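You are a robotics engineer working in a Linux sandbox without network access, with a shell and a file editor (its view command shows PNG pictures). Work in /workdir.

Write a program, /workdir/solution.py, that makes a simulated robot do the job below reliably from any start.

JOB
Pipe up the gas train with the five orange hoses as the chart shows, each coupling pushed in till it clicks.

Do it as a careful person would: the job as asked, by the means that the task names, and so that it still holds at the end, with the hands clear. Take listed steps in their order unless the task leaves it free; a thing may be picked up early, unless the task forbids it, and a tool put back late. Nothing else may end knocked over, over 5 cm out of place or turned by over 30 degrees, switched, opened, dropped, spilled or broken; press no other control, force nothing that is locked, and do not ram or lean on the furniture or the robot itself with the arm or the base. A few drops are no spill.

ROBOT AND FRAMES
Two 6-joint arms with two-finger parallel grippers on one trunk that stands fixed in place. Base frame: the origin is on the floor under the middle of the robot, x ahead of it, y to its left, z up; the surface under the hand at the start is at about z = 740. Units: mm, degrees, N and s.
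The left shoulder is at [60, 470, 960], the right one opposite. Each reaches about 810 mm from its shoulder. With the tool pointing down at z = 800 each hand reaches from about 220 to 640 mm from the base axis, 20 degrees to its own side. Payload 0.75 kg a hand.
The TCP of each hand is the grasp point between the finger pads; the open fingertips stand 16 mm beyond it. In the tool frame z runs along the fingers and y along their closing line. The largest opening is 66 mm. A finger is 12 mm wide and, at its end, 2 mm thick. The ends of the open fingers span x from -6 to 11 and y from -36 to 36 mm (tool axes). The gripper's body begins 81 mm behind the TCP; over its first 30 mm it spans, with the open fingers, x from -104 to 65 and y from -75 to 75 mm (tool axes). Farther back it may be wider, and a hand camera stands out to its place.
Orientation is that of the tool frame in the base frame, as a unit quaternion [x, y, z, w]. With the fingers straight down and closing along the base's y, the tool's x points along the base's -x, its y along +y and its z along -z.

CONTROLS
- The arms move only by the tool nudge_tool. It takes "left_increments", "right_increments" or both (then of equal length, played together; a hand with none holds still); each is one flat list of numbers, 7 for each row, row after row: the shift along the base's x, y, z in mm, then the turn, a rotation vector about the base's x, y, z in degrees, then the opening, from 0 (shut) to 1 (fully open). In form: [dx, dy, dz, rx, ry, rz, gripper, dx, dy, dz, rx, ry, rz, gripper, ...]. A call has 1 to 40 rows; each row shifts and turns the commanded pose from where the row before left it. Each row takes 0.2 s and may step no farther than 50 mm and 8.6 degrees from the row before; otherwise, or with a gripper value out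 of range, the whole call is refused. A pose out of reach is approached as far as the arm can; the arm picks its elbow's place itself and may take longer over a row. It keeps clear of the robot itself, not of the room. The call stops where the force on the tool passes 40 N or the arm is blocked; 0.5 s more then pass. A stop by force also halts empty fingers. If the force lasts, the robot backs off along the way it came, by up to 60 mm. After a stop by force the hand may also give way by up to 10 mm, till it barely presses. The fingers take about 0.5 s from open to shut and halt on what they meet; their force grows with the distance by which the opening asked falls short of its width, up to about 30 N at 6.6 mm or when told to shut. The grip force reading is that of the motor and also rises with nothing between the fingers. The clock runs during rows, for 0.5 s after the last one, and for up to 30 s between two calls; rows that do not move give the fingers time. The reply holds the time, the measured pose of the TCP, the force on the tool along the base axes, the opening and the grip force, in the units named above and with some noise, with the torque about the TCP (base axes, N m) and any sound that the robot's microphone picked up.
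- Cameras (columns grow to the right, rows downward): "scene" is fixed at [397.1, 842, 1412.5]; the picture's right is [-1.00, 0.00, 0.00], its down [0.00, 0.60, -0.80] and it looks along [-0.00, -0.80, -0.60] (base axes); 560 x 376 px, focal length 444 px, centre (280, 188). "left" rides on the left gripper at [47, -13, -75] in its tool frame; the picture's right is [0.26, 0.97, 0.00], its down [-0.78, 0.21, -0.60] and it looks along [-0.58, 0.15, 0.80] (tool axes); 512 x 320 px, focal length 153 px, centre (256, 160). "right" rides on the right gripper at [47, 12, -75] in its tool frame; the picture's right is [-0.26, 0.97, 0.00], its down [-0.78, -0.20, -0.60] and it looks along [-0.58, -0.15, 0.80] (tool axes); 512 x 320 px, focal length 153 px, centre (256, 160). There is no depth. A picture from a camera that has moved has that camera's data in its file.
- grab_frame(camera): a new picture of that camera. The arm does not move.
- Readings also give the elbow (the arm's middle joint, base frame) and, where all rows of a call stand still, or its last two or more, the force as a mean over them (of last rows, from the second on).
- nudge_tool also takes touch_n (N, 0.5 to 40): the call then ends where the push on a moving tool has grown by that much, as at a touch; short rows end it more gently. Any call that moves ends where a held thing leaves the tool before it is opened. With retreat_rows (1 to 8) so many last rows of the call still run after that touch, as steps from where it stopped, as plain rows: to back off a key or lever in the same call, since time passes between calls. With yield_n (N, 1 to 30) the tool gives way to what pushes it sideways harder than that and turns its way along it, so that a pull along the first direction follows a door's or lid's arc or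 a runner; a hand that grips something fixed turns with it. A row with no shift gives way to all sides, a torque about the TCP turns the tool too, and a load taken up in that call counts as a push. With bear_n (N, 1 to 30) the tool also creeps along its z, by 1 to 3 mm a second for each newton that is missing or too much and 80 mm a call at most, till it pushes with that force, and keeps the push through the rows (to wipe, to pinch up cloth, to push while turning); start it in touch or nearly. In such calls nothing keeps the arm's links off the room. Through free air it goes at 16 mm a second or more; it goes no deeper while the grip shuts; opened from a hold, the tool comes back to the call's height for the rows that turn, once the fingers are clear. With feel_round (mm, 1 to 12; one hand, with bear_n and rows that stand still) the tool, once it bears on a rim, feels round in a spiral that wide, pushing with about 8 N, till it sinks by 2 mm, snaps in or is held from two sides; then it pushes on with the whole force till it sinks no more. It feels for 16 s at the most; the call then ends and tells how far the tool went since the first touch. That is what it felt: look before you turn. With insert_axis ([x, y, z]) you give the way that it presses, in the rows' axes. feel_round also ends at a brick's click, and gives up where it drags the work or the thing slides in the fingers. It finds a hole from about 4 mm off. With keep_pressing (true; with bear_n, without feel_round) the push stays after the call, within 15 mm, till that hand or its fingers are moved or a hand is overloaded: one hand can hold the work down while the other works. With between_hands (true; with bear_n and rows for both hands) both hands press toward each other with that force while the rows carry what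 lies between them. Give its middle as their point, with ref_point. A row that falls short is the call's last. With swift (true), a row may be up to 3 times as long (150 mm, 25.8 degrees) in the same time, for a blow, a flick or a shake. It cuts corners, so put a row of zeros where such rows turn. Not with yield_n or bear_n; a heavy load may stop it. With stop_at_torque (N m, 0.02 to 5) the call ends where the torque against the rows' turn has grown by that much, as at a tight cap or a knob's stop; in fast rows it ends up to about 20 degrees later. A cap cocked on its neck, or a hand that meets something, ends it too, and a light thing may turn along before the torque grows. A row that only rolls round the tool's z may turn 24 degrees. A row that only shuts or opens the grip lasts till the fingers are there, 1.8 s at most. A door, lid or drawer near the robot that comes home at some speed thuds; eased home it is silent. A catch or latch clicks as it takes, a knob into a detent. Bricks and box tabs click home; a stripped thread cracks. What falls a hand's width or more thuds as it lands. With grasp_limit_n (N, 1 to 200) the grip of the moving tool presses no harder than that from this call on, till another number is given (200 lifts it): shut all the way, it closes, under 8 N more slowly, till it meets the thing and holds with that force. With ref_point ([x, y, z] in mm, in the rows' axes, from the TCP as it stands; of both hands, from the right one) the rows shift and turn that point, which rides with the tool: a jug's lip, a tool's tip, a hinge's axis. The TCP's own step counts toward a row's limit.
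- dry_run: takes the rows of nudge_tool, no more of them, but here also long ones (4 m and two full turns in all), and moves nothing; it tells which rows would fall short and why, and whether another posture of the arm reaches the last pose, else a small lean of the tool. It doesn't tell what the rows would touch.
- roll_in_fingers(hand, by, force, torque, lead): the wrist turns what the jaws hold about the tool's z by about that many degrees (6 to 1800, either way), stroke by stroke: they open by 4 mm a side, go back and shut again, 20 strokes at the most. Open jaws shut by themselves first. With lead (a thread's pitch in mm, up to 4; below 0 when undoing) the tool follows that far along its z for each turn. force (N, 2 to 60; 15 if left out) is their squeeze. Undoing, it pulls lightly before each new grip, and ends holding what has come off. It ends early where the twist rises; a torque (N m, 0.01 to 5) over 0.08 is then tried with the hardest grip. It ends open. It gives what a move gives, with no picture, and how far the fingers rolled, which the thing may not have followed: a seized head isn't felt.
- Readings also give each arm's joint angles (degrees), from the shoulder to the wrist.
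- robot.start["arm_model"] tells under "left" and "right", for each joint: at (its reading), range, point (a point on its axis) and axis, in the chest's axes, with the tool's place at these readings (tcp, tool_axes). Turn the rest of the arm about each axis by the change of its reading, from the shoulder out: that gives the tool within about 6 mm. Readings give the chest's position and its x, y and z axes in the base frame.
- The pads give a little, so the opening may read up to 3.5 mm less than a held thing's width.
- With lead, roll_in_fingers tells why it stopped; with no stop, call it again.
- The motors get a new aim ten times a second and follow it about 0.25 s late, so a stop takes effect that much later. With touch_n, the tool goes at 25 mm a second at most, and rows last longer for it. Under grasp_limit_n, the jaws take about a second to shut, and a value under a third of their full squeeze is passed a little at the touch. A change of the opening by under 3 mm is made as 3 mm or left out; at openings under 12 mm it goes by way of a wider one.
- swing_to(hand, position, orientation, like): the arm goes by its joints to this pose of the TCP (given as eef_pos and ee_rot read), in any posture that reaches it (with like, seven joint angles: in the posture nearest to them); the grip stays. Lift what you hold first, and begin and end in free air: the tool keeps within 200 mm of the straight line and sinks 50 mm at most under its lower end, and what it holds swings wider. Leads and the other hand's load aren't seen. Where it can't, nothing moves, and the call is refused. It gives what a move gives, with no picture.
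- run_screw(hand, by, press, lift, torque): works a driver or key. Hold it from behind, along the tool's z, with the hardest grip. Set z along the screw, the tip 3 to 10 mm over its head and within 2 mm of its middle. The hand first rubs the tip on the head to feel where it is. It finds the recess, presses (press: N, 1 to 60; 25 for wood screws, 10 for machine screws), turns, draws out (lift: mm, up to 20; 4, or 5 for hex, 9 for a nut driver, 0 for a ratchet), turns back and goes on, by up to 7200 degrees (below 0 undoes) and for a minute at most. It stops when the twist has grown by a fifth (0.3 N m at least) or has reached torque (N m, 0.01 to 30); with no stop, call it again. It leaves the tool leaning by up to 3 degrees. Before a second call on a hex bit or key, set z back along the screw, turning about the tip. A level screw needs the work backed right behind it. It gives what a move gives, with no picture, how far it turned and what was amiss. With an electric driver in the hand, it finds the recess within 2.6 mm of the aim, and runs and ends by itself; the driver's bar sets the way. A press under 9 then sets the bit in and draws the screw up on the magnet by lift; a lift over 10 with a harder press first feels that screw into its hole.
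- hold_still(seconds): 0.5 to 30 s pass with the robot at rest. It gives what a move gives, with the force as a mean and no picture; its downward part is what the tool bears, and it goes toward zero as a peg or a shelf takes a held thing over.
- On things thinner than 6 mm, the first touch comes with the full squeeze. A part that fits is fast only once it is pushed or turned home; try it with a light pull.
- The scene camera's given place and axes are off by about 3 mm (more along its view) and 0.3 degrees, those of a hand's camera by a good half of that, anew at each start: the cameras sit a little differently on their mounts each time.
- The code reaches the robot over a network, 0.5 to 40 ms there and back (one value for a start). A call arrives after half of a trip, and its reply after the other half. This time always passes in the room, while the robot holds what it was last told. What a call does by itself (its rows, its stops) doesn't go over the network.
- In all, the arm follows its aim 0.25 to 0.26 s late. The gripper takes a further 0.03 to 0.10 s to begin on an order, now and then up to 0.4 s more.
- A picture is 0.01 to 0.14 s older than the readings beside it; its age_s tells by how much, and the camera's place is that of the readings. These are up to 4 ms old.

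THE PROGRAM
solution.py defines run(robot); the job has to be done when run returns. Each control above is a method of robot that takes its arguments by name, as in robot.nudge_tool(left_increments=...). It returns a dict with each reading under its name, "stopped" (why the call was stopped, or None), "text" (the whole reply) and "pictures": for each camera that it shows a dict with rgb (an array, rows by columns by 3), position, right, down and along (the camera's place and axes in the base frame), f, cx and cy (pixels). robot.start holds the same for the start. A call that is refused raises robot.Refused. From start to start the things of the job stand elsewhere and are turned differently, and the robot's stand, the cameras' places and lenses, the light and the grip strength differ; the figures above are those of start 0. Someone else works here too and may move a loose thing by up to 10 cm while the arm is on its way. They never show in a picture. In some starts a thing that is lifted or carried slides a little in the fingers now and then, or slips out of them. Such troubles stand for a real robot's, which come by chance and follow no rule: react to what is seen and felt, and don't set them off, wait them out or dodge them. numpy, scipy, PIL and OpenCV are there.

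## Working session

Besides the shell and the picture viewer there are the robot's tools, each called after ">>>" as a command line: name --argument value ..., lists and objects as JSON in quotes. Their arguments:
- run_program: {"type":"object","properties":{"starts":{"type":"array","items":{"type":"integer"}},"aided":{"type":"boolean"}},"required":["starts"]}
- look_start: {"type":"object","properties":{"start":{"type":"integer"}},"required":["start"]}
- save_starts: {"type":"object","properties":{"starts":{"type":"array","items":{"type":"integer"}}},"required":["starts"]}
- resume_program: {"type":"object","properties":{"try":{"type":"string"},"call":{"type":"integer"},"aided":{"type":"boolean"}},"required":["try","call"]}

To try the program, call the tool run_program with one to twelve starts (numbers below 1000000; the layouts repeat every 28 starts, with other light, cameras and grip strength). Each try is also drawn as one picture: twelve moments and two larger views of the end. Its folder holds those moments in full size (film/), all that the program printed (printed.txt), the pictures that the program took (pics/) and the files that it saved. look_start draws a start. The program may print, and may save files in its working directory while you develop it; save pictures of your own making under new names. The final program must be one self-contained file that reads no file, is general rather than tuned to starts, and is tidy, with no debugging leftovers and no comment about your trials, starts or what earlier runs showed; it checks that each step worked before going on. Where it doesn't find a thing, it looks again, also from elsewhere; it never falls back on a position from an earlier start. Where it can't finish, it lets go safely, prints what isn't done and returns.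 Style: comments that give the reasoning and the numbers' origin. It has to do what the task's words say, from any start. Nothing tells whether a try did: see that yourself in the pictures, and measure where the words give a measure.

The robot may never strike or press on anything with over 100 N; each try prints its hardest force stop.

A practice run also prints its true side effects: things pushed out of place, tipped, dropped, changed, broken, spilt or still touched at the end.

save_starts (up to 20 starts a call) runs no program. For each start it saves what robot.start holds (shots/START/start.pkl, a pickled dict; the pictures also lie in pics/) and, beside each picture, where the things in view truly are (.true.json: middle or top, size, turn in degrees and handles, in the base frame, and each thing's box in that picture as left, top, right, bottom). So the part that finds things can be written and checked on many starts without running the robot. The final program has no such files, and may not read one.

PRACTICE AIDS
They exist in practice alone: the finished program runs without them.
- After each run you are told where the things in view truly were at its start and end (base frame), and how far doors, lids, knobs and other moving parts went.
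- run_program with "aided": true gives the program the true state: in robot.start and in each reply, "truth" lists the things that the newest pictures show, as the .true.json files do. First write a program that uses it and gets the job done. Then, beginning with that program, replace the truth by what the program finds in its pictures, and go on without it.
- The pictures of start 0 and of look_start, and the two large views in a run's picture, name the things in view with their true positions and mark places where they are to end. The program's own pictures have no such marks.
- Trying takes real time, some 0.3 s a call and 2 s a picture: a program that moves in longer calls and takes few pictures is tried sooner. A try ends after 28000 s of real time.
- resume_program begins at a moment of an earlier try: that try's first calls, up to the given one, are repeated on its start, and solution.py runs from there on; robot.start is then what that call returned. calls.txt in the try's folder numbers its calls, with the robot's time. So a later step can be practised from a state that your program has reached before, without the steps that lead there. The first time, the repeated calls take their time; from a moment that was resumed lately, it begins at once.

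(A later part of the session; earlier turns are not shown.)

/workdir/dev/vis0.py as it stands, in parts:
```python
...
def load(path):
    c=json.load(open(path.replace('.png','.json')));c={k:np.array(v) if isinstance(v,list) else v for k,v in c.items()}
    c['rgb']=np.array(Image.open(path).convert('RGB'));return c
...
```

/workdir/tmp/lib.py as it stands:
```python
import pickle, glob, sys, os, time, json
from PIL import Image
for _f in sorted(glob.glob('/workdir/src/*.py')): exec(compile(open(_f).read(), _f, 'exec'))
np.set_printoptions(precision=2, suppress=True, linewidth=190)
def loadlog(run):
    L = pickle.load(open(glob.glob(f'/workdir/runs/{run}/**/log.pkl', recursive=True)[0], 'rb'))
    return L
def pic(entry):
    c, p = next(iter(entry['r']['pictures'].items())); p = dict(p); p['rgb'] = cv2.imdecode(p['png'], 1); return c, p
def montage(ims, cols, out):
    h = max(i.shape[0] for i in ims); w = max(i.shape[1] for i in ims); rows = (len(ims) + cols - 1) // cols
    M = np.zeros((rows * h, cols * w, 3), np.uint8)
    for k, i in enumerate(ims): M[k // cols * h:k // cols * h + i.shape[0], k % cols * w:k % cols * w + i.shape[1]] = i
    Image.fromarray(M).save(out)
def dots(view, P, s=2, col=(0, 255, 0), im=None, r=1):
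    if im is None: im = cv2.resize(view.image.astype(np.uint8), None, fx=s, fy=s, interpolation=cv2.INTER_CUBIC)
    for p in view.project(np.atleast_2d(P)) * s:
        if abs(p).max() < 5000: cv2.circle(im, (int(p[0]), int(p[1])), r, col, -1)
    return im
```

```bash
cd /workdir && rm tmp/keep.pkl && cat dev/base.py dev/e5.py dev/e6.py tmp/kal.py && cat dev/vis0.py && cat shots/0/pics/*scene*.true.json | head -c 5000
```

```text
import numpy as np, pickle, time, os
from scipy.spatial.transform import Rotation as Ro
np.set_printoptions(precision=1,suppress=True,linewidth=190)
UP=np.array([0,0,1.])
def Rof(r,h): return Ro.from_quat(r[h+'_ee_rot']).as_matrix()
def toolR(az,pitch):
    a,p=np.radians([az,pitch]); f=np.array([np.cos(a),np.sin(a),0])
    Z=f*np.sin(p)-UP*np.cos(p); X=-f*np.cos(p)-UP*np.sin(p)
    return np.c_[X,np.cross(Z,X),Z]
def Rz(a): c,s=np.cos(a),np.sin(a); return np.array([[c,-s,0],[s,c,0],[0,0,1]])
def Ry(a): c,s=np.cos(a),np.sin(a); return np.array([[c,0,s],[0,1,0],[-s,0,c]])
L1=np.hypot(60,300);A1=np.arctan2(60,300);L2=300.;L3=199.8
def sh(h): return np.array([60,470 if h=='left' else -470,960.])
def qof(r,h):
    q=np.radians(r[h+'_joint angles'])[[0,1,3,4,5,6]]
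    return q*[-1,1,1,-1,1,-1] if h=='left' else q
def fk(h,q,jac=False):
    B=Rz(q[0]);S=sh(h);E=S+B@Ry(q[1]+A1)@UP*L1;F=B@Ry(q[1]+q[2]);W=E+F@UP*L2
    G=F@Rz(q[3]);R=G@Ry(q[4])@Rz(q[5]);p=W+R[:,2]*L3
    if not jac: return p,R
    ax=[UP,B[:,1],B[:,1],F[:,2],G[:,1],R[:,2]];pt=[S,S,E,W,W,W]
    return np.array([np.r_[np.cross(a,p-o),a] for a,o in zip(ax,pt)]).T
def ik(h,p,R,near):
    W=p-R[:,2]*L3-sh(h);q0=np.arctan2(W[1],W[0]);r=np.hypot(*W[:2]);d=np.hypot(r,W[2])
    if d>L1+L2: return None
    b=np.arctan2(r,W[2]);u=b-np.arccos((L1**2+d*d-L2**2)/(2*L1*d));f=b+np.arccos((L2**2+d*d-L1**2)/(2*L2*d))
    M=(Rz(q0)@Ry(f)).T@R;out=[]
    for s in (1,-1):
        q=np.array([q0,u-A1,f-u+A1,np.arctan2(s*M[1,2],s*M[0,2]),s*np.arccos(np.clip(M[2,2],-1,1)),np.arctan2(s*M[2,1],-s*M[2,0])])
        out.append(q)
    return min(out,key=lambda q:np.abs(q-near).sum())
LOG=[]
class A:
    def __init__(s,robot,h,st=None):
        s.robot=robot;s.h=h;s.r=robot.start;s.p=np.array(s.r[h+'_eef_pos']);s.R=Rof(s.r,h);s.g=1
        if st: s.p,s.R,s.g=st
    pos=property(lambda s:np.array(s.r[s.h+'_eef_pos']))
    rot=property(lambda s:Rof(s.r,s.h))
    q=property(lambda s:qof(s.r,s.h))
    def move(s,p,R=None,g=None,step=30,still=1,quiet=False,**kw):
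        R=s.R if R is None else R; g=s.g if g is None else g
        d=np.array(p,float)-s.p; w=np.degrees(Ro.from_matrix(R@s.R.T).as_rotvec())
        n=int(max(1,np.ceil(np.linalg.norm(d)/step),np.ceil(np.linalg.norm(w)/7)))
        rows=list(np.r_[d/n,w/n,g])*n+[0,0,0,0,0,0,g]*still
        q0=s.q
        s.r=s.robot.nudge_tool(**{s.h+'_increments':[float(x) for x in rows]},**kw)
        s.p=np.array(p,float);s.R=R;s.g=g
        if 'now the measured' in s.r['text']: s.p,s.R=s.pos,s.rot
        qc=ik(s.h,s.p,s.R,s.q)
        LOG.append(dict(h=s.h,p=s.p,R=s.R,r=s.r,kw=kw,q0=q0))
        if not quiet:
          with np.printoptions(precision=2):
            dq=np.degrees(qc-s.q) if qc is not None else None
            dqs=str(dq)
          print(s.h[0],'cmd',s.p,'err',s.pos-s.p,'dq',dqs,'F',s.r[s.h+'_ft_force'],'w',s.r[s.h+'_grip_width'],s.r['stopped'] or '',s.r['time'])
        return s.r
def look(robot,c):
    r=robot.grab_frame(camera=c);LOG.append(dict(cam=c,r=r));return r
def nearest(r,p,name='hose coupling'):
    return min([t for t in r['truth'] if t['name']==name],key=lambda t:np.linalg.norm(np.array(t['centre'])-p))
def hit(c,u,v,z):
    r=c['along']+(u-c['cx'])/c['f']*c['right']+(v-c['cy'])/c['f']*c['down']
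    return c['position']+r*(z-c['position'][2])/r[2]
def run(robot):
    try: main(robot)
    finally: pickle.dump(LOG,open('log.pkl','wb'))
import cv2
def proj(c,P):
    d=np.atleast_2d(P)-c['position']; z=d@c['along']
    return np.c_[c['cx']+c['f']*(d@c['right'])/z, c['cy']+c['f']*(d@c['down'])/z]
def nutblob(c,P):
    m=(c['rgb'].min(2)>165).astype(np.uint8);m=cv2.morphologyEx(m,cv2.MORPH_CLOSE,np.ones((3,3)));m=cv2.morphologyEx(m,cv2.MORPH_OPEN,np.ones((7,7)))
    n,l,s,ce=cv2.connectedComponentsWithStats(m);u=proj(c,P)[0]
    i=1+np.argmin(np.linalg.norm(ce[1:]-u,axis=1));print('blob',ce[i],s[i],u)
    return hit(c,*(ce[i]+.5),P[2])
def fine(a,p,R,n=8,tol=.5):
    if not hasattr(a,'d'): a.d={1:np.radians([.4,.3,.6,.9,.5,.9]),-1:-np.radians([.4,.9,.6,.9,.5,.9])}
    qt=ik(a.h,np.array(p,float),R,a.q)
    lever=np.array([500,500,400,120,200,30.])
    for i in range(n):
        q=ik(a.h,a.pos,a.rot,a.q);e=qt-q;qc=ik(a.h,a.p,a.R,q)
        if np.linalg.norm(a.pos-p)<tol and i: break
        s=np.sign(e)*(np.abs(e)*lever>.25)
        for j in range(6):
            if s[j]: qc[j]=qt[j]+a.d[s[j]][j]
        a.move(*fk(a.h,qc),quiet=True)
        q2=ik(a.h,a.pos,a.rot,a.q)
        for j in range(6):
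            if s[j]:
                if (q2[j]-q[j])*s[j]*lever[j]>.3: a.d[s[j]][j]=qc[j]-q2[j]
                else: a.d[s[j]][j]+=s[j]*np.radians(.12)
        if 0: print('  fine',a.pos-p,'want',np.degrees(e),'got',np.degrees(q2-q),'dq',np.degrees(qc-q2))
def rep(a,robot,c=True):
    r=look(robot,a.h);t=nearest(r,a.pos);print('   TRUE',t['centre'],t['tilt'],t['yaw'],'rel',np.array(t['centre'])-a.pos);return np.array(t['centre'])

def sense(a,robot,org,port):
    r=look(robot,a.h);v=View(r['pictures'][a.h]);t=nearest(r,a.pos)
    o,R,I=fit(v,DIM,v.o-org,v.R);dR=R@v.R.T
    w=View(r['pictures'][a.h]);w.o=(v.o-a.pos)@a.rot;w.R=a.rot.T@v.R
    if not hasattr(a,'held'):
        th=np.radians(60);ax=np.array([np.sin(th),0,np.cos(th)]);y=np.array([0,1.,0]);a.held=(np.array([-5,-1,11.]),np.c_[y,np.cross(ax,y),ax])
    c,B,K=cfit(w,CD,*a.held,(2,2,2,3,3,15),sched=((4,1.5),(3,.8),(2,.5)));a.held=(c,B)
    M=R@w.R.T;tip=o+M@(c+B[:,2]*24.2-w.o);ax=M@B[:,2]
    err=tip-[0,port,DIM['zt']]
    print('   SEEN tip-socket',err,'axis',np.degrees(ax[:2]),'held',c,'%.2f'%K['score'],'TRUE',t['centre'],t['tilt'])
    return err,ax,dR
def brief(r): print('  >',' | '.join(l for l in r['text'].split('\n') if not l.startswith(('right','chest','left_elbow','left_joint','left joints','left_ee_rot'))))
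def main(robot):
    org=np.array([559,56,0.])
    L=A(robot,'left');L.g=0
    sense(L,robot,org,194.5)
    for n in (8,15,22,30):
        r=L.move(L.p,still=9,bear_n=n,insert_axis=[0,0,-1]);brief(r);sense(L,robot,org,194.5)
        if 'click' in r['text']: break
    print(list(r))
    r=L.move(L.p,still=3);brief(r);sense(L,robot,org,194.5)
    for j in range(6):
        q=ik('left',L.p,L.R,L.q)
        for s in (1,2,-1,-2,0):
            d=np.zeros(6);d[j]=np.radians(s*[.6,.6,.7,1.5,1,2][j]);r=L.move(*fk('left',q+d),quiet=True,still=2)
            qq=ik('left',L.pos,L.rot,L.q);J=fk('left',qq,True);J[:3]/=1000
            with np.printoptions(precision=2): print(j,s,np.degrees(q+d-qq),'tau',-J.T@np.r_[r['left_mean force'],r['left_torque']],r['left_mean force'],r['left_torque'],L.pos,r['stopped'] or '')
    sense(L,robot,org,194.5)
def brief(r): print('  >',' | '.join(l for l in r['text'].split('\n') if not l.startswith(('right','chest','left'))))
KJ=np.array([100,150,160,25,60,10.])
def main(robot):
    org=np.array([559,56,0.])
    L=A(robot,'left');L.g=0
    def push(n,still=3):
        q=ik('left',L.pos,L.rot,L.q);J=fk('left',q,True);J[:3]/=1000
        dq=J.T@np.r_[0,0,-n,0,0,0]/KJ
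        dq+=np.sign(dq)*np.radians([0,.5,.3,0,.3,0])
        r=L.move(*fk('left',q+dq),still=still);brief(r);rep(L,robot);return r
    push(2)
    L.move(L.pos,L.rot);L.move(L.p,g=.35,still=3);p0=L.pos;R0=L.rot
    fine(L,p0+[0,0,9],R0);print(L.pos-p0);L.move(L.p,g=0,still=5);rep(L,robot);print(L.pos-p0)
    L.held=(np.array([1.7,-2,16.]),np.c_[[0,1,0],np.cross([.866,0,.5],[0,1,0]),[.866,0,.5]])
    sense(L,robot,org,194.5)
    for n in (1,3,5,7,9,11,13,15,17):
        r=push(n)
        if 'click' in r['text']: break
    print(r['text'],[k for k in r])
    r=L.move(L.pos,L.rot,still=3);brief(r);sense(L,robot,org,194.5)
    for n in (-1,-3,-5,-7,-9,-12,-15):
        r=push(n)
exec(open('/workdir/tmp/lib.py').read())
keep={}
for run in ['013_start0','013_start8','013_start13','013_start22']:
    L=loadlog(run);rk=[l for l in L if l.get('note')=='rack'][0];ims=[];last=None
    st=pickle.load(open('/workdir/shots/%s/start.pkl'%run.split('start')[1],'rb'))
    C=Calibration(st);C.begin(rk['o'],rk['R']);V=[]
    for l in L:
        if l.get('call')=='grab_frame':
            c,p=pic(l);v=View(p);q=np.array(last[c+'_joint angles'])[[0,1,3,4,5,6]]*DEG*JOINT_SIGN[c]
            C.adopt(v,c,q,last[c+'_grip_width']);e0,a0=v.eye,v.axes;ok=C.update(v);V.append(v)
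            if len(V)<6 or not ok or 17<len(V)<22: print(len(V),c,ok,np.array(v.fit),v.eye-e0,turn_of(v.axes@a0.T)/DEG,C.rack()[0],turn_of(C.rack()[1])[2]/DEG)
        elif 'call' in l: last=l['r']
    print(run,C.rack()[0],C.offsets('left')/DEG,C.offsets('right')/DEG,C.state[12:15],C.state[24:27]);print(np.sqrt(np.diag(C.cov)).round(3))
    for v in V: C.place(v)
    keep[run]=(C,V)
    if run=='013_start8':
        o,R=C.rack();a=np.linspace(0,6.28,60)
        for v in (V[3],V[7],V[12],V[19]):
            im=dots(v,np.vstack([o+[0,y,z]+r*np.c_[np.cos(a),np.sin(a),0*a] for y in HEADS[:,1] for z,r in((748,32),)]),2,r=0)
            t=np.linspace(-1,1,80)[:,None];P=np.vstack([o+[-44,0,747]+t*[0,350,0],o+[0,350,747]+t*[44,0,0],o+[0,-350,747]+t*[44,0,0]]);im=dots(v,P,2,im=im,r=0,col=(255,0,0))
            c,_=cv2.findContours((1-v.clear).astype(np.uint8),cv2.RETR_EXTERNAL,cv2.CHAIN_APPROX_NONE);cv2.drawContours(im,[k*2 for k in c],-1,(0,200,255));ims.append(im[:420])
        montage(ims,2,'tmp/a.png')
pickle.dump(keep,open('tmp/keep.pkl','wb'))
import numpy as np, cv2, json, pickle
from PIL import Image
from scipy.spatial.transform import Rotation as Ro
from scipy.optimize import least_squares
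np.set_printoptions(precision=2,suppress=True,linewidth=190)
UP=np.array([0,0,1.])
def load(path):
    c=json.load(open(path.replace('.png','.json')));c={k:np.array(v) if isinstance(v,list) else v for k,v in c.items()}
    c['rgb']=np.array(Image.open(path).convert('RGB'));return c
def unit(v): return v/np.maximum(np.linalg.norm(v,axis=-1,keepdims=True),1e-9)
class View:
    def __init__(s,c):
        s.img=c['rgb'].astype(np.float32);s.f=c['f'];s.c=np.array([c['cx'],c['cy']]);s.o=np.array(c['position'],float)
        s.R=Ro.from_matrix(np.c_[c['right'],c['down'],c['along']]).as_matrix()
        hsv=cv2.cvtColor(cv2.GaussianBlur(s.img,(0,0),.7)/255,cv2.COLOR_RGB2HSV);s.hsv=hsv
    def proj(s,P,o=None,R=None):
        d=(P-(s.o if o is None else o))@(s.R if R is None else R)
        return d[...,:2]/np.maximum(d[...,2:],1)*s.f+s.c
    def member(s,k):
        h,sat,v=s.hsv.transpose(2,0,1)
        if HUES[k] is None: return np.clip((.33-v)/.06,0,1)*np.clip((.4-sat)/.1,0,1)
        dh=np.abs((h-HUES[k][0]+180)%360-180)
        return np.clip((HUES[k][1]-dh)/4+.5,0,1)*np.clip((sat-HUES[k][2])/.12+.5,0,1)*(v>.06)
HUES=[None,(49,10,.55),(358,11,.45),(218,16,.5),(275,22,.35),(138,28,.35)]
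DIM=dict(S=115.,d=22.,L=74.,W=32.,H=18.2,zt=866.,rh=10.,rr=9.35,rb=3.5,r=2.5,dx=0.)
def ports(D): return [(k,(2.5-k)*D['S']+o*D['d']) for k,oo in enumerate([[0],[1,-1],[1,-1],[1,-1],[0],[1,-1]]) for o in oo]
def edges(D,eye,n=(14,5,4)):
    """points, tangents, outward dirs, head index, kind, in the rack frame"""
    P=[];T=[];N=[];K=[];C=[]
    half=np.array([D['W'],D['L'],D['H']])/2;inner=half-D['r'];cnt=[n[1],n[0],n[2]]
    for k in range(6):
        c=np.array([0,(2.5-k)*D['S'],D['zt']-D['rh']-D['H']/2]);e=eye-c
        for ax in range(3):
            i,j=[a for a in range(3) if a!=ax]
            for si in (1,-1):
                for sj in (1,-1):
                    vi,vj=e[i]*si>half[i],e[j]*sj>half[j]
                    p=np.zeros((cnt[ax],3));p[:,ax]=np.linspace(-1,1,cnt[ax])*(half[ax]-3.5);p[:,i]=si*inner[i];p[:,j]=sj*inner[j]
                    t=np.eye(3)[ax];nn=unit(np.cross(t,p-e));nn*=np.sign(nn[:,i]*si+nn[:,j]*sj)[:,None]
                    P.append(c+p+nn*D['r']);T.append(np.tile(t,(len(p),1)));N.append(nn);K+=[k]*len(p);C+=[0 if vi!=vj else -1]*len(p)
    a=np.linspace(0,2*np.pi,16,endpoint=False);rad=np.c_[np.cos(a),np.sin(a),0*a];tan=np.cross(UP,rad)
    for k,y in ports(D):
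        c=np.array([D['dx'],y,D['zt']]);e=eye-c
        front=rad@unit(e*[1,1,0])
        P.append(c+rad*D['rb']);T.append(tan);N.append(rad);K+=[k]*16;C+=[1 if e[2]>.2*np.linalg.norm(e) else -1]*16
        P.append(c+rad*D['rr']-UP*D['rh']);T.append(tan);N.append(rad);K+=[k]*16;C+=list(np.where((front>.2)&(e[2]>0),2,-1))
        P.append(c+rad*(D['rr']-.3)-UP*.3);T.append(tan);N.append(rad);K+=[k]*16;C+=list(np.where((front<-.1)&(e[2]>0),3,-1))
        side=unit(np.cross(UP,e));w=D['rr']/np.linalg.norm(e[:2])
        for sg in (1,-1):
            nn=sg*side*np.sqrt(max(0,1-w*w))+unit(e*[1,1,0])*w
            P.append(c+nn*D['rr']-np.outer([.25,.45,.65,.85],UP)*D['rh']);T.append(np.tile(UP,(4,1)));N.append(np.tile(nn,(4,1)));K+=[k]*4;C+=[4]*4
    return np.vstack(P),np.vstack(T),np.vstack(N),np.array(K),np.array(C)
def hidden(D,eye,P):
    d=eye-P;out=np.zeros(len(P),bool);d=np.where(np.abs(d)<1e-6,1e-6,d)
    boxes=[(np.array([0,(2.5-k)*D['S'],D['zt']-D['rh']-D['H']/2]),np.array([D['W'],D['L'],D['H']])/2-1.) for k in range(6)]
    for c,h in boxes:
        a,b=(c-h-P)/d,(c+h-P)/d;lo=np.minimum(a,b).max(1);hi=np.maximum(a,b).min(1);out|=(hi>lo)&(lo>0)&(lo<1)
    for k,y in ports(D):
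        q=P[:,:2]-[0,y];dd=(d[:,:2]**2).sum(1);t=-(q*d[:,:2]).sum(1)/dd;m=((q+t[:,None]*d[:,:2])**2).sum(1)
        w=np.sqrt(np.maximum((D['rr']+.7)**2-m,0)/dd);za,zb=(D['zt']-D['rh']-P[:,2])/d[:,2],(D['zt']+.7-P[:,2])/d[:,2]
        lo=np.maximum(t-w,np.minimum(za,zb));hi=np.minimum(t+w,np.maximum(za,zb));out|=(hi>lo)&(lo>0)&((q**2).sum(1)>(D['rr']+1)**2)
    return out
def samp(img,pts): return cv2.remap(img,(pts[...,0]-.5).astype(np.float32),(pts[...,1]-.5).astype(np.float32),cv2.INTER_LINEAR,borderMode=cv2.BORDER_REPLICATE)
def measure(v,D,o,R,reach,kinds):
    P,T,N,K,C=edges(D,o);H,W=v.img.shape[:2]
    uv=v.proj(P,o,R);ok=np.isin(C,kinds)&~hidden(D,o,P)&(((P-o)@R[:,2])>15)&(uv>3).all(1)&(uv<[W-3,H-3]).all(1)
    idx=np.flatnonzero(ok);P,T,N,K,C,uv=[a[ok] for a in (P,T,N,K,C,uv)]
    t=unit(v.proj(P+T*.1,o,R)-uv);n=np.c_[-t[:,1],t[:,0]];n*=np.sign(((v.proj(P+N*.1,o,R)-uv)*n).sum(1))[:,None]
    offs=np.arange(-reach-2,reach+2.1,.5);pts=uv[:,None]+offs[None,:,None]*n[:,None]
    I=sum(samp(v.img,pts+t[:,None]*a) for a in (-1,0,1))/3
    if not hasattr(v,'mem'): v.mem=[v.member(k).astype(np.float32) for k in range(6)]
    M=np.zeros(pts.shape[:2])
    for k in range(6):
        if (K==k).any(): M[K==k]=samp(v.mem[k],pts[K==k])
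    dI=I[:,5:-3]-I[:,3:-5];g=np.linalg.norm(dI,axis=2)/(I[:,4:-4].mean(2)+25)
    mi,mo=M[:,:-8],M[:,8:]
    gate=np.select([C[:,None]==0,C[:,None]==1,C[:,None]==2],[mi*(1-mo),1.*(dI.sum(2)>0),mo*(1-mi)],1.)
    peak=(g>=np.roll(g,1,1))&(g>np.roll(g,-1,1));peak[:,[0,-1]]=False
    sub=.25*(np.roll(g,-1,1)-np.roll(g,1,1))/np.maximum(2*g-np.roll(g,1,1)-np.roll(g,-1,1),1e-6)
    return idx,P,C,uv,n,offs[4:-4]+sub*peak,peak*gate*g**2/(g**2+.15**2)
def fit(v,D,o,R,sig=(5,2.5),sched=((12,6),(8,3),(4,1.5),(3,.8),(2,.5)),kinds=(0,1,2,3,4)):
    o0,R0=o,R;x=np.zeros(6);prior=np.diag(1/np.r_[[sig[0]]*3,[sig[1]]*3]**2)
    pose=lambda x:(o0+x[:3],Ro.from_rotvec(np.radians(x[3:])).as_matrix()@R0)
    for reach,s in sched:
        o,R=pose(x);idx,P,C,uv,n,off,sc=measure(v,D,o,R,reach,(0,) if s>2 else kinds)
        J=np.stack([((v.proj(P,*pose(x+e*.01))-uv)*n).sum(1)/.01 for e in np.eye(6)],1);dx=np.zeros(6)
        for it in range(6):
            r=off-(J@dx)[:,None];w=sc*np.exp(-.5*(r/s)**2);tot=w.sum(1);m=(w*off).sum(1)/(tot+1e-9);wt=tot/(tot+.15)
            A=J.T@(J*wt[:,None])/(4*s*s)+prior;dx=np.linalg.solve(A,J.T@(wt*m)/(4*s*s)-prior@x)
        x=x+dx
    return *pose(x),dict(x=x,idx=idx,obs=uv+n*m[:,None],n=n,wt=wt,C=C,res=m-J@dx,cov=np.linalg.inv(A))
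def draw(v,D,o,R,info,out,s=3):
    im=cv2.resize(v.img.astype(np.uint8),None,fx=s,fy=s,interpolation=cv2.INTER_CUBIC)
    P=edges(D,o)[0][info['idx']]
    for p,w in zip(v.proj(P,o,R)*s,info['wt']): cv2.circle(im,(int(p[0]),int(p[1])),1,(0,255,0) if w>.5 else (255,0,255),-1)
    if out: Image.fromarray(im).save(out)
    return im
CD=dict(hn=10.9,st=13.3,rs=3.3,rv=8.08,sl=11.,r1=4.65,r2=4.02,ch=.8)
def cedges(D,c,B,eye):
    """B columns: two radial axes, axis. kinds 0 plain, 1 orange inside, 2 orange outside"""
    e=(eye-c)@B;P=[];T=[];N=[];C=[];Z=UP
    toward=unit(e*[1,1,0]);side=np.cross(Z,toward);dist=np.linalg.norm(e[:2])
    def add(p,t,n,kind,ok=True):
        p=np.atleast_2d(p);P.append(p);T.append(np.broadcast_to(t,p.shape));N.append(np.broadcast_to(n,p.shape));C.extend(np.where(np.broadcast_to(ok,len(p)),kind,-1))
    def clear(s,r):
        return (np.abs(s)-D['hn'])*dist/max(1e-3,-np.sign(s[0])*e[2])>np.sqrt(D['rv']**2-r*r) if np.sign(s[0])*e[2]<0 else True
    for sg in (1,-1):
        nn=sg*side+toward*4/dist
        s=D['hn']+np.linspace(1.5,D['st']-2.5,6);add(nn*D['rs']+np.outer(s,Z),Z,nn,0,clear(s,D['rs']))
        f=np.linspace(.12,.88,5);s=-D['hn']-f*D['sl'];add(np.outer(D['r1']+f*(D['r2']-D['r1']),nn)+np.outer(s,Z),Z,nn,1,clear(s,D['r1']))
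    sg=1 if e[2]<D['hn']+D['st'] else -1
    for a in (-.6,-.3,0,.3,.6):
        rad=sg*toward*np.cos(a)+side*np.sin(a);add(rad*(D['rs']-D['ch'])+Z*(D['hn']+D['st']),np.cross(Z,rad),Z,3)
    a=np.arange(6)*np.pi/3;V=np.c_[np.cos(a),np.sin(a),0*a]*D['rv'];M=(V+np.roll(V,-1,0))/2;vis=((e-M)*M).sum(1)>.06*np.linalg.norm(e)*7
    for i in range(6):
        add(V[i]+np.outer(np.linspace(-.8,.8,5)*D['hn'],Z),Z,unit(V[i]),4 if vis[i]!=vis[i-1] else 5,vis[i]|vis[i-1])
        for sg in (1,-1):
            t=V[(i+1)%6]-V[i];add(M[i]+np.outer([-.28,0,.28],t)+sg*Z*D['hn'],unit(t),sg*Z,6 if sg>0 else 7,vis[i])
    return c+np.vstack(P)@B.T,np.vstack(T)@B.T,np.vstack(N)@B.T,np.array(C)
def orange(v):
    if not hasattr(v,'org'):
        h,s,val=v.hsv.transpose(2,0,1);v.org=(np.clip((11-np.abs(h-19))/3+.5,0,1)*np.clip((s-.45)/.12+.5,0,1)*(val>.08)).astype(np.float32)
    return v.org
def cmeasure(v,D,c,B,reach):
    P,T,N,C=cedges(D,c,B,v.o);ok=C>=0;idx=np.flatnonzero(ok);P,T,N,C=P[ok],T[ok],N[ok],C[ok];uv=v.proj(P)
    t=unit(v.proj(P+T*.1)-uv);n=np.c_[-t[:,1],t[:,0]];n*=np.sign(((v.proj(P+N*.1)-uv)*n).sum(1))[:,None]
    offs=np.arange(-reach-2,reach+2.1,.5);pts=uv[:,None]+offs[None,:,None]*n[:,None]
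    I=sum(samp(v.img,pts+t[:,None]*a) for a in (-.7,0,.7))/3;M=samp(orange(v),pts)
    dI=I[:,5:-3]-I[:,3:-5];g=np.linalg.norm(dI,axis=2)/(I[:,4:-4].mean(2)+25);mi,mo=M[:,:-8],M[:,8:]
    gate=np.where(C[:,None]==1,mi*(1-mo),1-mi)
    peak=(g>=np.roll(g,1,1))&(g>np.roll(g,-1,1));peak[:,[0,-1]]=False
    sub=.25*(np.roll(g,-1,1)-np.roll(g,1,1))/np.maximum(2*g-np.roll(g,1,1)-np.roll(g,-1,1),1e-6)
    return idx,P,C,uv,n,offs[4:-4]+sub*peak,peak*gate*g**2/(g**2+.12**2)
def cfit(v,D,c0,B0,sig,sched=((8,4),(6,2.5),(4,1.5),(3,.8),(2,.5))):
    x=np.zeros(6);prior=np.diag(1/np.array(sig,float)**2)
    pose=lambda x:(c0+B0@x[:3],B0@Ro.from_rotvec(np.radians(x[3:])).as_matrix())
    for reach,s in sched:
        c,B=pose(x);idx,P,C,uv,n,off,sc=cmeasure(v,D,c,B,reach)
        if s>2: sc=sc*(C!=5)[:,None]
        Q=(P-c)@B
        def moved(x): c,B=pose(x);return c+Q@B.T
        J=np.stack([((v.proj(moved(x+e*.01))-uv)*n).sum(1)/.01 for e in np.eye(6)],1);J[np.isin(C,(0,1,3)),5]=0;dx=np.zeros(6)
        for it in range(6):
            r=off-(J@dx)[:,None];w=sc*np.exp(-.5*(r/s)**2);tot=w.sum(1);m=(w*off).sum(1)/(tot+1e-9);wt=tot/(tot+.15)
            A=J.T@(J*wt[:,None])/(2*s*s)+prior;dx=np.linalg.solve(A,J.T@(wt*m)/(2*s*s)-prior@x)
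        x=x+dx
    return *pose(x),dict(x=x,idx=idx,obs=uv+n*m[:,None],n=n,wt=wt,C=C,res=m-J@dx,cov=np.linalg.inv(A),score=np.minimum(tot,1).mean())
def cdraw(v,D,c,B,info,s=8,half=50):
    u=v.proj(c).astype(int);x0,y0=max(0,u[0]-half*2//3),max(0,u[1]-half)
    im=cv2.resize(v.img.astype(np.uint8)[y0:y0+2*half,x0:x0+half*4//3],None,fx=s,fy=s,interpolation=cv2.INTER_CUBIC)
    for p,w in zip((v.proj(cedges(D,c,B,v.o)[0][info['idx']])-[x0,y0])*s,info['wt']): cv2.circle(im,(int(p[0]),int(p[1])),2,(0,255,0) if w>.5 else (255,0,255),-1)
    return im
{"time_s": 0.0, "things": [{"name": "gas hose", "centre": [286.0, 160.0, 744.0], "corners": [[275.0, 320.0, 747.0], [294.0, 0.0, 747.0], [294.0, 0.0, 747.0], [275.0, 320.0, 747.0]], "top_z": 747.0, "box": [320, 197, 346, 304]}, {"name": "hose coupling", "centre": [273.0, 341.0, 747.0], "size": [16.0, 14.0, 47.0], "yaw": 3.0, "tilt": 90, "foot_top_z": [740.0, 754.0], "box": [341, 304, 352, 328]}, {"name": "hose coupling", "centre": [295.0, -21.0, 747.0], "size": [16.0, 14.0, 47.0], "yaw": -177.0, "tilt": 90, "foot_top_z": [740.0, 754.0], "box": [316, 185, 323, 199]}, {"name": "gas hose", "centre": [381.0, 18.0, 744.0], "corners": [[348.0, -139.0, 747.0], [348.0, -139.0, 747.0], [409.0, 176.0, 747.0], [409.0, 176.0, 747.0]], "top_z": 747.0, "box": [271, 164, 297, 248]}, {"name": "hose coupling", "centre": [412.0, 197.0, 747.0], "size": [16.0, 14.0, 47.0], "yaw": -10.0, "tilt": 90, "foot_top_z": [740.0, 754.0], "box": [266, 248, 275, 266]}, {"name": "hose coupling", "centre": [343.0, -160.0, 747.0], "size": [16.0, 14.0, 47.0], "yaw": 168.0, "tilt": 90, "foot_top_z": [740.0, 754.0], "box": [294, 155, 301, 166]}, {"name": "gas hose", "centre": [490.0, 121.0, 744.0], "corners": [[469.0, -37.0, 747.0], [469.0, -37.0, 747.0], [489.0, 280.0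, 747.0], [489.0, 280.0, 747.0]], "top_z": 747.0, "box": [227, 188, 250, 287]}, {"name": "hose coupling", "centre": [487.0, 301.0, 747.0], "size": [16.0, 14.0, 47.0], "yaw": 5.0, "tilt": 90, "foot_top_z": [740.0, 754.0], "box": [225, 287, 234, 309]}, {"name": "hose coupling", "centre": [464.0, -58.0, 747.0], "size": [16.0, 14.0, 47.0], "yaw": 169.0, "tilt": 90, "foot_top_z": [740.0, 754.0], "box": [247, 177, 255, 189]}, {"name": "gas hose", "centre": [433.0, -101.0, 744.0], "corners": [[427.0, -261.0, 747.0], [427.0, -261.0, 747.0], [442.0, 59.0, 747.0], [442.0, 59.0, 747.0]], "top_z": 747.0, "box": [257, 140, 269, 212]}, {"name": "hose coupling", "centre": [444.0, 81.0, 747.0], "size": [16.0, 14.0, 47.0], "yaw": -5.0, "tilt": 90, "foot_top_z": [740.0, 754.0], "box": [253, 211, 261, 227]}, {"name": "hose coupling", "centre": [427.0, -282.0, 747.0], "size": [16.0, 14.0, 47.0], "yaw": 180.0, "tilt": 90, "foot_top_z": [740.0, 754.0], "box": [265, 132, 271, 141]}, {"name": "gas hose", "centre": [465.0, 189.0, 745.0], "corners": [[442.0, 347.0, 747.0], [489.0, 31.0, 749.0], [489.0, 31.0, 749.0], [442.0, 347.0, 747.0]], "top_z": 750.0, "box": [237, 204, 254, 317]}, {"name": "hose coupling", "centre": [440.0, 369.0, 747.0], "size": [16.0, 14.0, 47.0], "yaw": 6.0, "tilt": 90, "foot_top_z": [740.0, 754.0], "box": [248, 316, 258, 342]}, {"name": "hose coupling", "centre": [493.0, 10.0, 748.0], "size": [16.0, 14.0, 47.0], "yaw": -169.0, "tilt": 87, "foot_top_z": [739.0, 756.0], "box": [234, 193, 241, 205]}, {"name": "hose chart", "centre": [755.0, 175.0, 913.0], "size": [420.0, 193.0, 345.0], "yaw": -107.0, "tilt": 0, "foot_top_z": [740.0, 1085.0], "box": [0, 53, 191, 349]}]}
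```

View /workdir/start0/pics/000_scene.png

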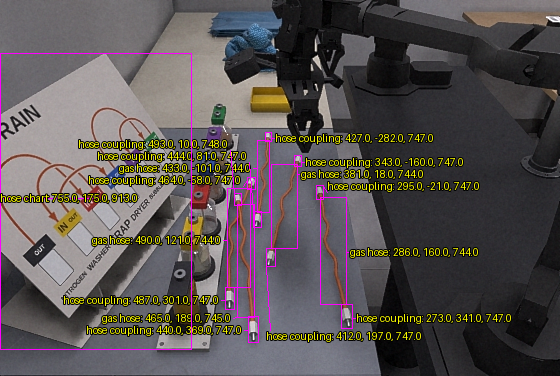

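```bash
cd /workdir && cat > tmp/v1.py <<'E'
exec(open('/workdir/tmp/lib.py').read())
ims=[]
for run in ['013_start0','013_start8','013_start13','013_start22']:
    L=[l for l in loadlog(run) if l.get('call')=='grab_frame']
    for k in (0,1,4): ims.append(pic(L[k])[1]['rgb'])
montage(ims,3,'tmp/a.png')
E
python tmp/v1.py; ls runs; cat runs/012*/printed.txt | head -60
```

```text
003_start0
004_start0
005_start0
006_start0
007_start0
008_start0
009_start0
010_start0
011_start0
012_start0
012_start13
012_start8
013_start0
013_start13
013_start22
013_start8
left [-0.3 -1.3  0.2  0.2 -0.6  0.4] None
right [-0.3 -1.3  0.1 -0.3 -0.4 -0.2] None
rack [544.  86.   0.] [ 0.   0.  -1.5] 4.6388893
left [ -1.2  -2.  127.2 -40.8  48.3  67. ] lead [ 3.1 -9.7 -8.7 -2.5  0.6  3. ] [-3.   0.9 -7.2] [-2.  0. -4.] [-1.6  0.4 -0.5] [-0.7 -0.3 -1.1] [-0.4 -0.3 -0.4] [ 1.6 -0.1  1.4] 
left [-53.9  38.6  82.8 -62.7  -9.7  58. ] lead [  0.2  -3.2 -15.   -7.1  -4.    3.4] [-4.7 -0.3 -6. ] 
left [-18.9  -8.9 156.    9.1 -26.   -2.6] lead [  5.5  -5.5   1.8   5.2 -10.   -5.7] [0.  0.2 1.3] 
left [-62.3  51.8  49.5  54.3  51.9 -76.2] lead [  0.8  -0.8 -20.5   4.7   4.6  -3.2] [-1.3 -0.9 -0.5] 
left [ -43.7    5.5  108.1   47.8   67.  -112.1] lead [  3.5 -13.2  -9.8   1.9   0.6   1.1] [-2.3  3.3 -7.7] [ 5.  -2.9  1.9] [0.6 0.6 1.1] [-0.7 -0.7 -0. ] [-0.7  0.2 -0.9] [ 0.3 -0.9  0. ] 
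left [-36.5  13.6 117.4  88.8   6.  -93.5] lead [ 2.6 -3.1 -1.7  0.   0.3  0.8] [ 0.7  0.6 -1.3] 
Traceback (most recent call last):
  File "solution.py", line 493, in run
    try: _run(Tap(robot))
         ~~~~^^^^^^^^^^^^
  File "solution.py", line 464, in run
    a.go([q]); errs = [forward(s, a.q)[0] - tcp]; note('pose', side=s, q=a.q, aim=a.aim, want=q)
    ~~~~^^^^^
  File "solution.py", line 421, in go
    if not self.send(aims, grip, **options):
           ~~~~~~~~~^^^^^^^^^^^^^^^^^^^^^^^
  File "solution.py", line 402, in send
    self.take(self.robot.nudge_tool(**{self.side + "_increments": part.ravel().tolist()}, **options))
              ~~~~~~~~~~~~~~~~~~~~~^^^^^^^^^^^^^^^^^^^^^^^^^^^^^^^^^^^^^^^^^^^^^^^^^^^^^^^^^^^^^^^^^
  File "solution.py", line 483, in call
    t = _tm.time(); r = f(**kw); s.n += 1
                        ~^^^^^^
Refused: row 8 steps farther than a row can; nothing moved

real 23 s, in calls 22 s
left [-0.2 -1.3  0.1  0.2 -0.4 -0.1] None
right [-0.1 -1.2  0.1 -0.4 -0.4 -0.3] None
rack [564.  78.   0.] [0.  0.  4.5] 4.219151
left [ -2.8   1.5 123.1 -39.8  48.3  64.5] lead [  0.3 -12.1  -0.1  -6.    3.5   4.3] [-3.   1.2 -8. ] [-2.8 -1.4 -6.2] [-1.6 -0.2  0.1] [ 1.   0.5 -0.1] [ 0.7  0.8 -0.3] [-0.5 -0.7 -0.6] 
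left [-52.4  41.8  76.7 -77.1  -7.7  72.9] lead [  0.5  -4.2 -14.5  -8.3  -2.7  10.1] [-2.6  1.1 -5.8] 
left [-19.1  -5.1 151.7   8.9 -25.6  -3.1] lead [  4.1 -10.6   3.1   3.2  -7.   -3.5] [1.6 0.2 1.6] 
left [-60.9  58.1  37.2  50.5  55.  -69.5] lead [ 0.8 -7.2 -9.8  4.4 -1.  -4.2] [-0.1  0.1 -1. ] 
left [ -42.4    8.8  103.6   47.4   67.1 -109.8] lead [  2.7  -2.9 -11.8   3.6   1.5   1.4] [-1.8 -0.1 -7.7] [-0.   1.5  1.1] [1.  0.6 0.5] [-0.1 -0.3  1. ] [-0.2 -1.2 -1.3] [-0.5  0.5 -0.4] 
left [-35.7  16.6 112.5  69.    5.6 -73. ] lead [  1.7  -4.1   0.7  14.   -0.8 -13.7] [ 0.5  0.4 -0.7] 
left [-55.2  34.   54.7   8.6  82.1 -52.3] lead [ -0.6  -3.9 -12.1   0.2  -0.1   3.3] [-0.8  0.6 -0.6] 
Traceback (most recent call last):
  File "solution.py", line 493, in run
    try: _run(Tap(robot))
         ~~~~^^^^^^^^^^^^
  File "solution.py", line 464, in run
    a.go([q]); errs = [forward(s, a.q)[0] - tcp]; note('pose', side=s, q=a.q, aim=a.aim, want=q)
    ~~~~^^^^^
  File "solution.py", line 421, in go
    if not self.send(aims, grip, **options):
           ~~~~~~~~~^^^^^^^^^^^^^^^^^^^^^^^
  File "solution.py", line 402, in send
    self.take(self.robot.nudge_tool(**{self.side + "_increments": part.ravel().tolist()}, **options))
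              ~~~~~~~~~~~~~~~~~~~~~^^^^^^^^^^^^^^^^^^^^^^^^^^^^^^^^^^^^^^^^^^^^^^^^^^^^^^^^^^^^^^^^^
  File "solution.py", line 483, in call
    t = _tm.time(); r = f(**kw); s.n += 1
                        ~^^^^^^
```

View /workdir/tmp/a.png

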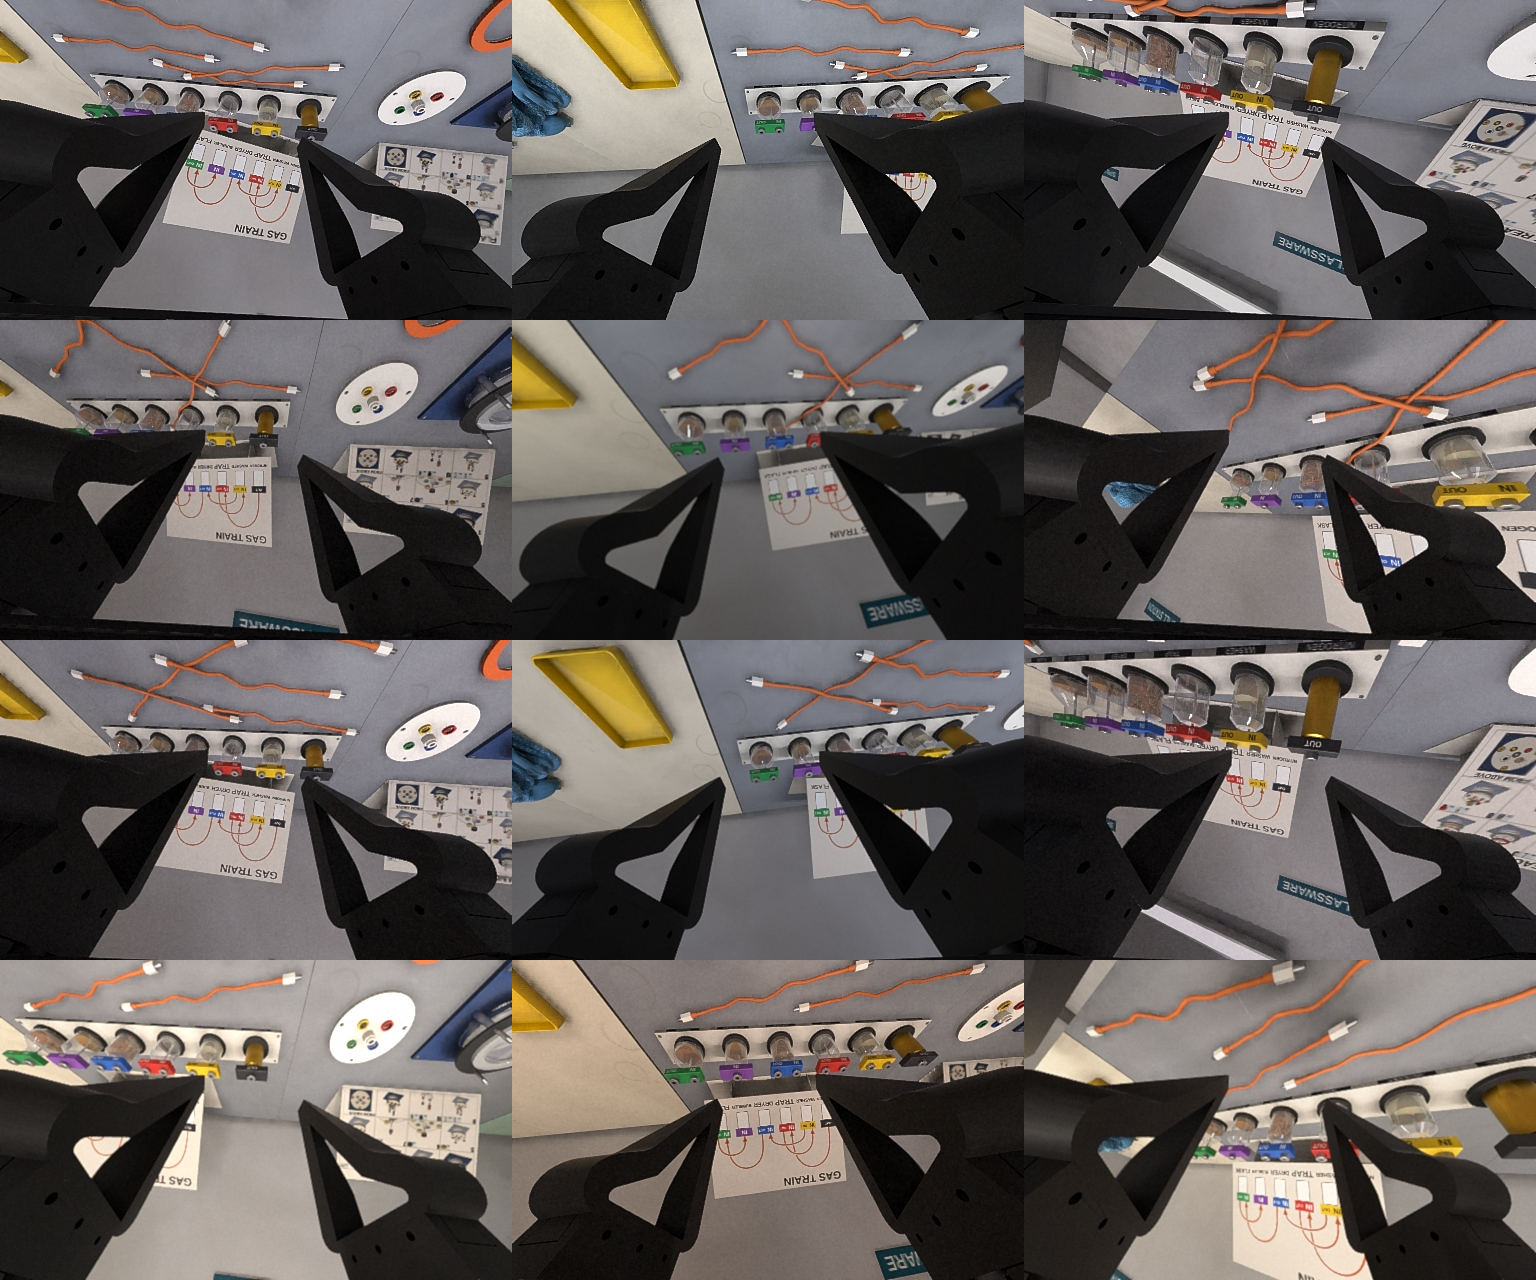

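```bash
cd /workdir && cat > tmp/h.py <<'E'
import json,glob,numpy as np
for s in range(28):
    T={}
    for f in glob.glob(f'shots/{s}/pics/*.true.json'):
        for t in json.load(open(f))['things']:
            if t['name']=='hose coupling': T[tuple(t['centre'])]=t
    print(s,len(T),' '.join('%d,%d,%d/%d/%d'%(*t['centre'],t['yaw'],t['tilt']) for t in T.values()))
E
python tmp/h.py; ls runs/011_start0 runs/011_start0/film | head -30
```

```text
0 10 273,341,747/3/90 295,-21,747/-177/90 412,197,747/-10/90 343,-160,747/168/90 487,301,747/5/90 464,-58,747/169/90 444,81,747/-5/90 427,-282,747/180/90 440,369,747/6/90 493,10,748/-169/87
1 10 266,390,747/3/90 288,28,747/-177/90 403,187,747/8/90 429,-174,747/-179/90 358,298,747/-11/90 291,-59,747/169/90 441,178,748/-11/87 370,-178,747/169/90 459,348,747/1/90 464,-15,747/-179/90
2 10 276,384,747/3/90 298,22,747/-177/90 313,188,747/1/90 320,-175,747/-179/90 394,387,747/-8/90 346,27,747/172/90 472,176,747/-17/87 393,-178,747/174/90 407,319,747/13/90 491,-34,747/-167/90
3 10 260,233,747/-7/90 214,-128,747/173/90 259,-59,747/4/90 282,-422,747/-176/90 378,99,747/7/90 421,-262,747/-173/90 375,-1,747/0/90 372,-364,747/180/90 337,151,747/-4/90 309,-211,747/176/90
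4 10 307,314,747/-4/90 283,-48,747/176/90 345,146,747/-1/90 339,-217,747/179/90 497,169,747/-7/90 455,-192,747/173/90 411,68,747/-7/90 365,-292,747/173/90 402,352,747/10/90 467,-5,747/-170/90
5 10 261,227,747/0/90 262,-136,747/-180/90 439,69,747/-4/90 439,-294,747/-176/90 365,96,747/23/89 500,-242,747/-162/90 333,74,747/11/90 400,-283,747/-169/90 392,274,747/17/90 495,-74,747/-163/90
6 9 351,466,747/-19/90 372,209,747/-15/90 320,-149,747/177/90 343,308,747/-10/90 304,-54,747/176/90 361,119,747/-2/90 396,-242,747/-166/90 385,254,747/16/90 450,-103,747/-174/90
7 10 347,347,747/-11/90 277,-9,747/169/90 348,41,747/5/90 380,-321,747/-175/90 406,228,747/-8/90 344,-130,748/168/86 469,3,747/-2/90 432,-358,747/171/90 476,194,747/4/90 497,-168,747/-175/90
8 9 334,121,747/-4/90 302,-241,747/174/90 481,52,755/-36/87 311,-265,747/164/90 363,120,747/43/90 273,-44,748/30/86 434,-368,747/-156/90 483,260,747/-7/90 439,-101,747/173/90
9 10 340,388,747/-9/90 286,29,747/171/90 343,68,747/-2/90 330,-295,747/178/90 356,304,747/5/90 389,-57,747/-175/90 494,40,747/-14/90 405,-312,747/166/90 413,327,747/8/90 463,-33,747/-172/90
10 10 278,281,747/-9/90 221,-78,747/171/90 356,186,747/4/90 397,-175,751/-171/91 438,209,748/-14/87 372,-146,748/176/84 429,41,748/-16/85 339,-310,747/163/90 391,252,748/9/90 407,-108,748/-179/94
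11 10 253,389,747/-1/90 245,26,747/179/90 283,180,747/3/90 301,-183,747/-177/90 441,287,747/0/90 439,-77,747/180/90 319,205,748/22/87 416,-143,747/-170/90 403,308,747/-11/90 318,-45,747/168/90
12 10 401,332,747/-21/90 270,-6,747/159/90 323,-34,749/-1/92 293,-395,747/173/90 399,201,747/-18/90 276,-140,747/161/90 289,55,755/20/83 353,-298,747/-179/90 435,264,747/6/90 473,-97,747/-174/90
13 10 346,408,747/-10/90 283,50,747/170/90 332,164,747/14/90 481,-165,747/-144/90 417,355,747/-4/90 360,-2,748/167/87 477,129,749/-33/81 385,-221,747/172/87 501,426,747/-8/90 452,67,747/172/90
14 10 338,248,747/-15/90 243,-103,747/165/91 235,41,748/14/84 295,-316,747/-175/90 373,143,747/-6/90 334,-218,747/174/90 423,-7,753/-22/94 343,-359,747/177/90 425,151,747/-2/90 448,-211,747/-172/90
15 10 351,475,747/-12/90 277,119,747/168/90 319,113,747/2/90 332,-250,747/-178/90 400,424,747/-4/90 373,62,747/176/90 463,245,748/0/87 449,-118,747/176/90 501,362,747/-9/90 443,3,747/171/90
16 10 258,189,747/2/90 272,-173,747/-178/90 342,46,747/-4/90 314,-316,747/176/90 426,163,747/-10/90 384,-198,747/175/90 460,-13,756/-13/94 421,-372,747/-180/90 428,285,747/5/90 458,-77,747/-175/91
17 10 221,427,747/3/90 237,65,747/-177/90 277,113,747/-4/90 251,-250,747/176/90 362,410,747/-5/90 329,49,747/175/90 369,184,747/-8/90 321,-175,747/172/90 449,398,747/-10/90 384,40,747/170/90
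18 10 274,232,747/-7/90 230,-129,747/173/90 297,-11,747/-7/90 256,-372,747/173/90 439,116,748/-10/87 398,-245,747/176/90 364,43,747/-5/90 335,-319,747/176/90 403,236,747/6/90 443,-125,747/-174/90
19 10 288,131,747/1/90 294,-232,747/-179/90 319,-40,747/2/90 335,-403,747/-177/90 488,106,747/-5/90 485,-257,747/-179/90 461,-48,747/-8/90 380,-402,747/164/90 479,220,747/-8/90 438,-141,747/173/90
20 10 303,378,747/-2/90 287,15,747/178/91 276,78,752/25/89 421,-255,748/-157/88 475,210,747/3/90 493,-153,747/-178/90 393,29,747/-2/90 363,-333,747/175/90 408,224,747/-18/90 286,-119,747/163/90
21 10 371,314,747/-16/90 270,-34,747/164/90 524,63,759/-33/92 328,-243,747/148/90 369,186,747/21/90 481,-159,747/-164/90 417,10,747/2/90 405,-353,747/178/90 419,280,747/8/90 483,-77,747/-166/90
22 10 276,319,747/-10/90 214,-38,747/170/90 274,-48,747/-10/90 210,-406,747/170/90 284,166,747/6/90 326,-195,747/-173/90 355,-2,747/13/90 434,-357,747/-167/90 364,259,747/9/90 423,-99,747/-171/90
23 10 370,409,747/-11/90 290,55,747/164/90 493,89,747/-25/90 366,-251,747/162/90 341,327,747/-7/88 299,-34,747/174/90 409,133,747/14/90 486,-223,747/-169/89 427,280,747/-13/90 372,-79,747/173/90
24 10 263,357,747/-7/90 219,-3,747/173/90 272,64,748/31/86 416,-267,747/-162/90 308,212,747/1/90 308,-151,747/-179/90 392,15,747/-25/90 313,-336,747/179/90 379,339,747/6/90 415,-22,747/-174/90
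25 10 310,234,747/-4/90 282,-128,747/176/90 309,-56,747/5/90 340,-418,747/-175/90 416,96,747/5/90 435,-267,748/-180/86 399,-51,747/14/90 485,-403,747/-166/90 442,165,747/4/90 470,-197,747/-175/90
26 10 259,240,747/2/90 272,-123,747/-178/90 311,58,747/5/90 344,-304,747/-175/90 429,-29,758/-86/45 690,95,761/139/48 447,126,750/-29/73 434,-230,749/-166/79 497,112,749/-46/77 377,-226,748/179/81
27 10 295,206,747/0/90 296,-157,747/-180/90 307,-46,748/12/86 346,-405,747/-179/90 410,102,747/-18/90 295,-243,747/162/90 488,-10,747/-1/90 484,-373,747/179/90 440,181,747/5/90 470,-181,747/-175/90
runs/011_start0:
calls.txt
film
film.png
log.pkl
pics
printed.txt
solution.py

runs/011_start0/film:
00_48s.png
01_53s.png
02_53s.png
03_59s.png
04_64s.png
05_69s.png
06_69s.png
07_75s.png
08_80s.png
09_86s.png
10_86s.png
11_86s.png
```

```bash
cd /workdir && ls runs/011_start0/pics | tail -3; ls runs/010_start0/film runs/009_start0/film; python - <<'E'
exec(open('/workdir/tmp/lib.py').read())
ims=[np.array(Image.open(f).convert('RGB')) for f in ['runs/011_start0/film/11_86s.png',sorted(glob.glob('runs/011_start0/pics/*left.png'))[-1],'shots/26/pics/000_scene.png','shots/8/pics/000_scene.png']]
print([i.shape for i in ims])
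ims=[cv2.resize(i,(840,int(840*i.shape[0]/i.shape[1])),interpolation=cv2.INTER_CUBIC) for i in ims]
montage(ims,2,'tmp/a.png')
E
```

```text
125_left.png
128_left.json
128_left.png
runs/009_start0/film:
00_44s.png
01_44s.png
02_49s.png
03_49s.png
04_49s.png
05_49s.png
06_54s.png
07_54s.png
08_54s.png
09_54s.png
10_59s.png
11_59s.png

runs/010_start0/film:
00_44s.png
01_44s.png
02_50s.png
03_50s.png
04_50s.png
05_56s.png
06_56s.png
07_61s.png
08_61s.png
09_61s.png
10_65s.png
11_65s.png
[(400, 640, 3), (320, 512, 3), (376, 560, 3), (376, 560, 3)]
```

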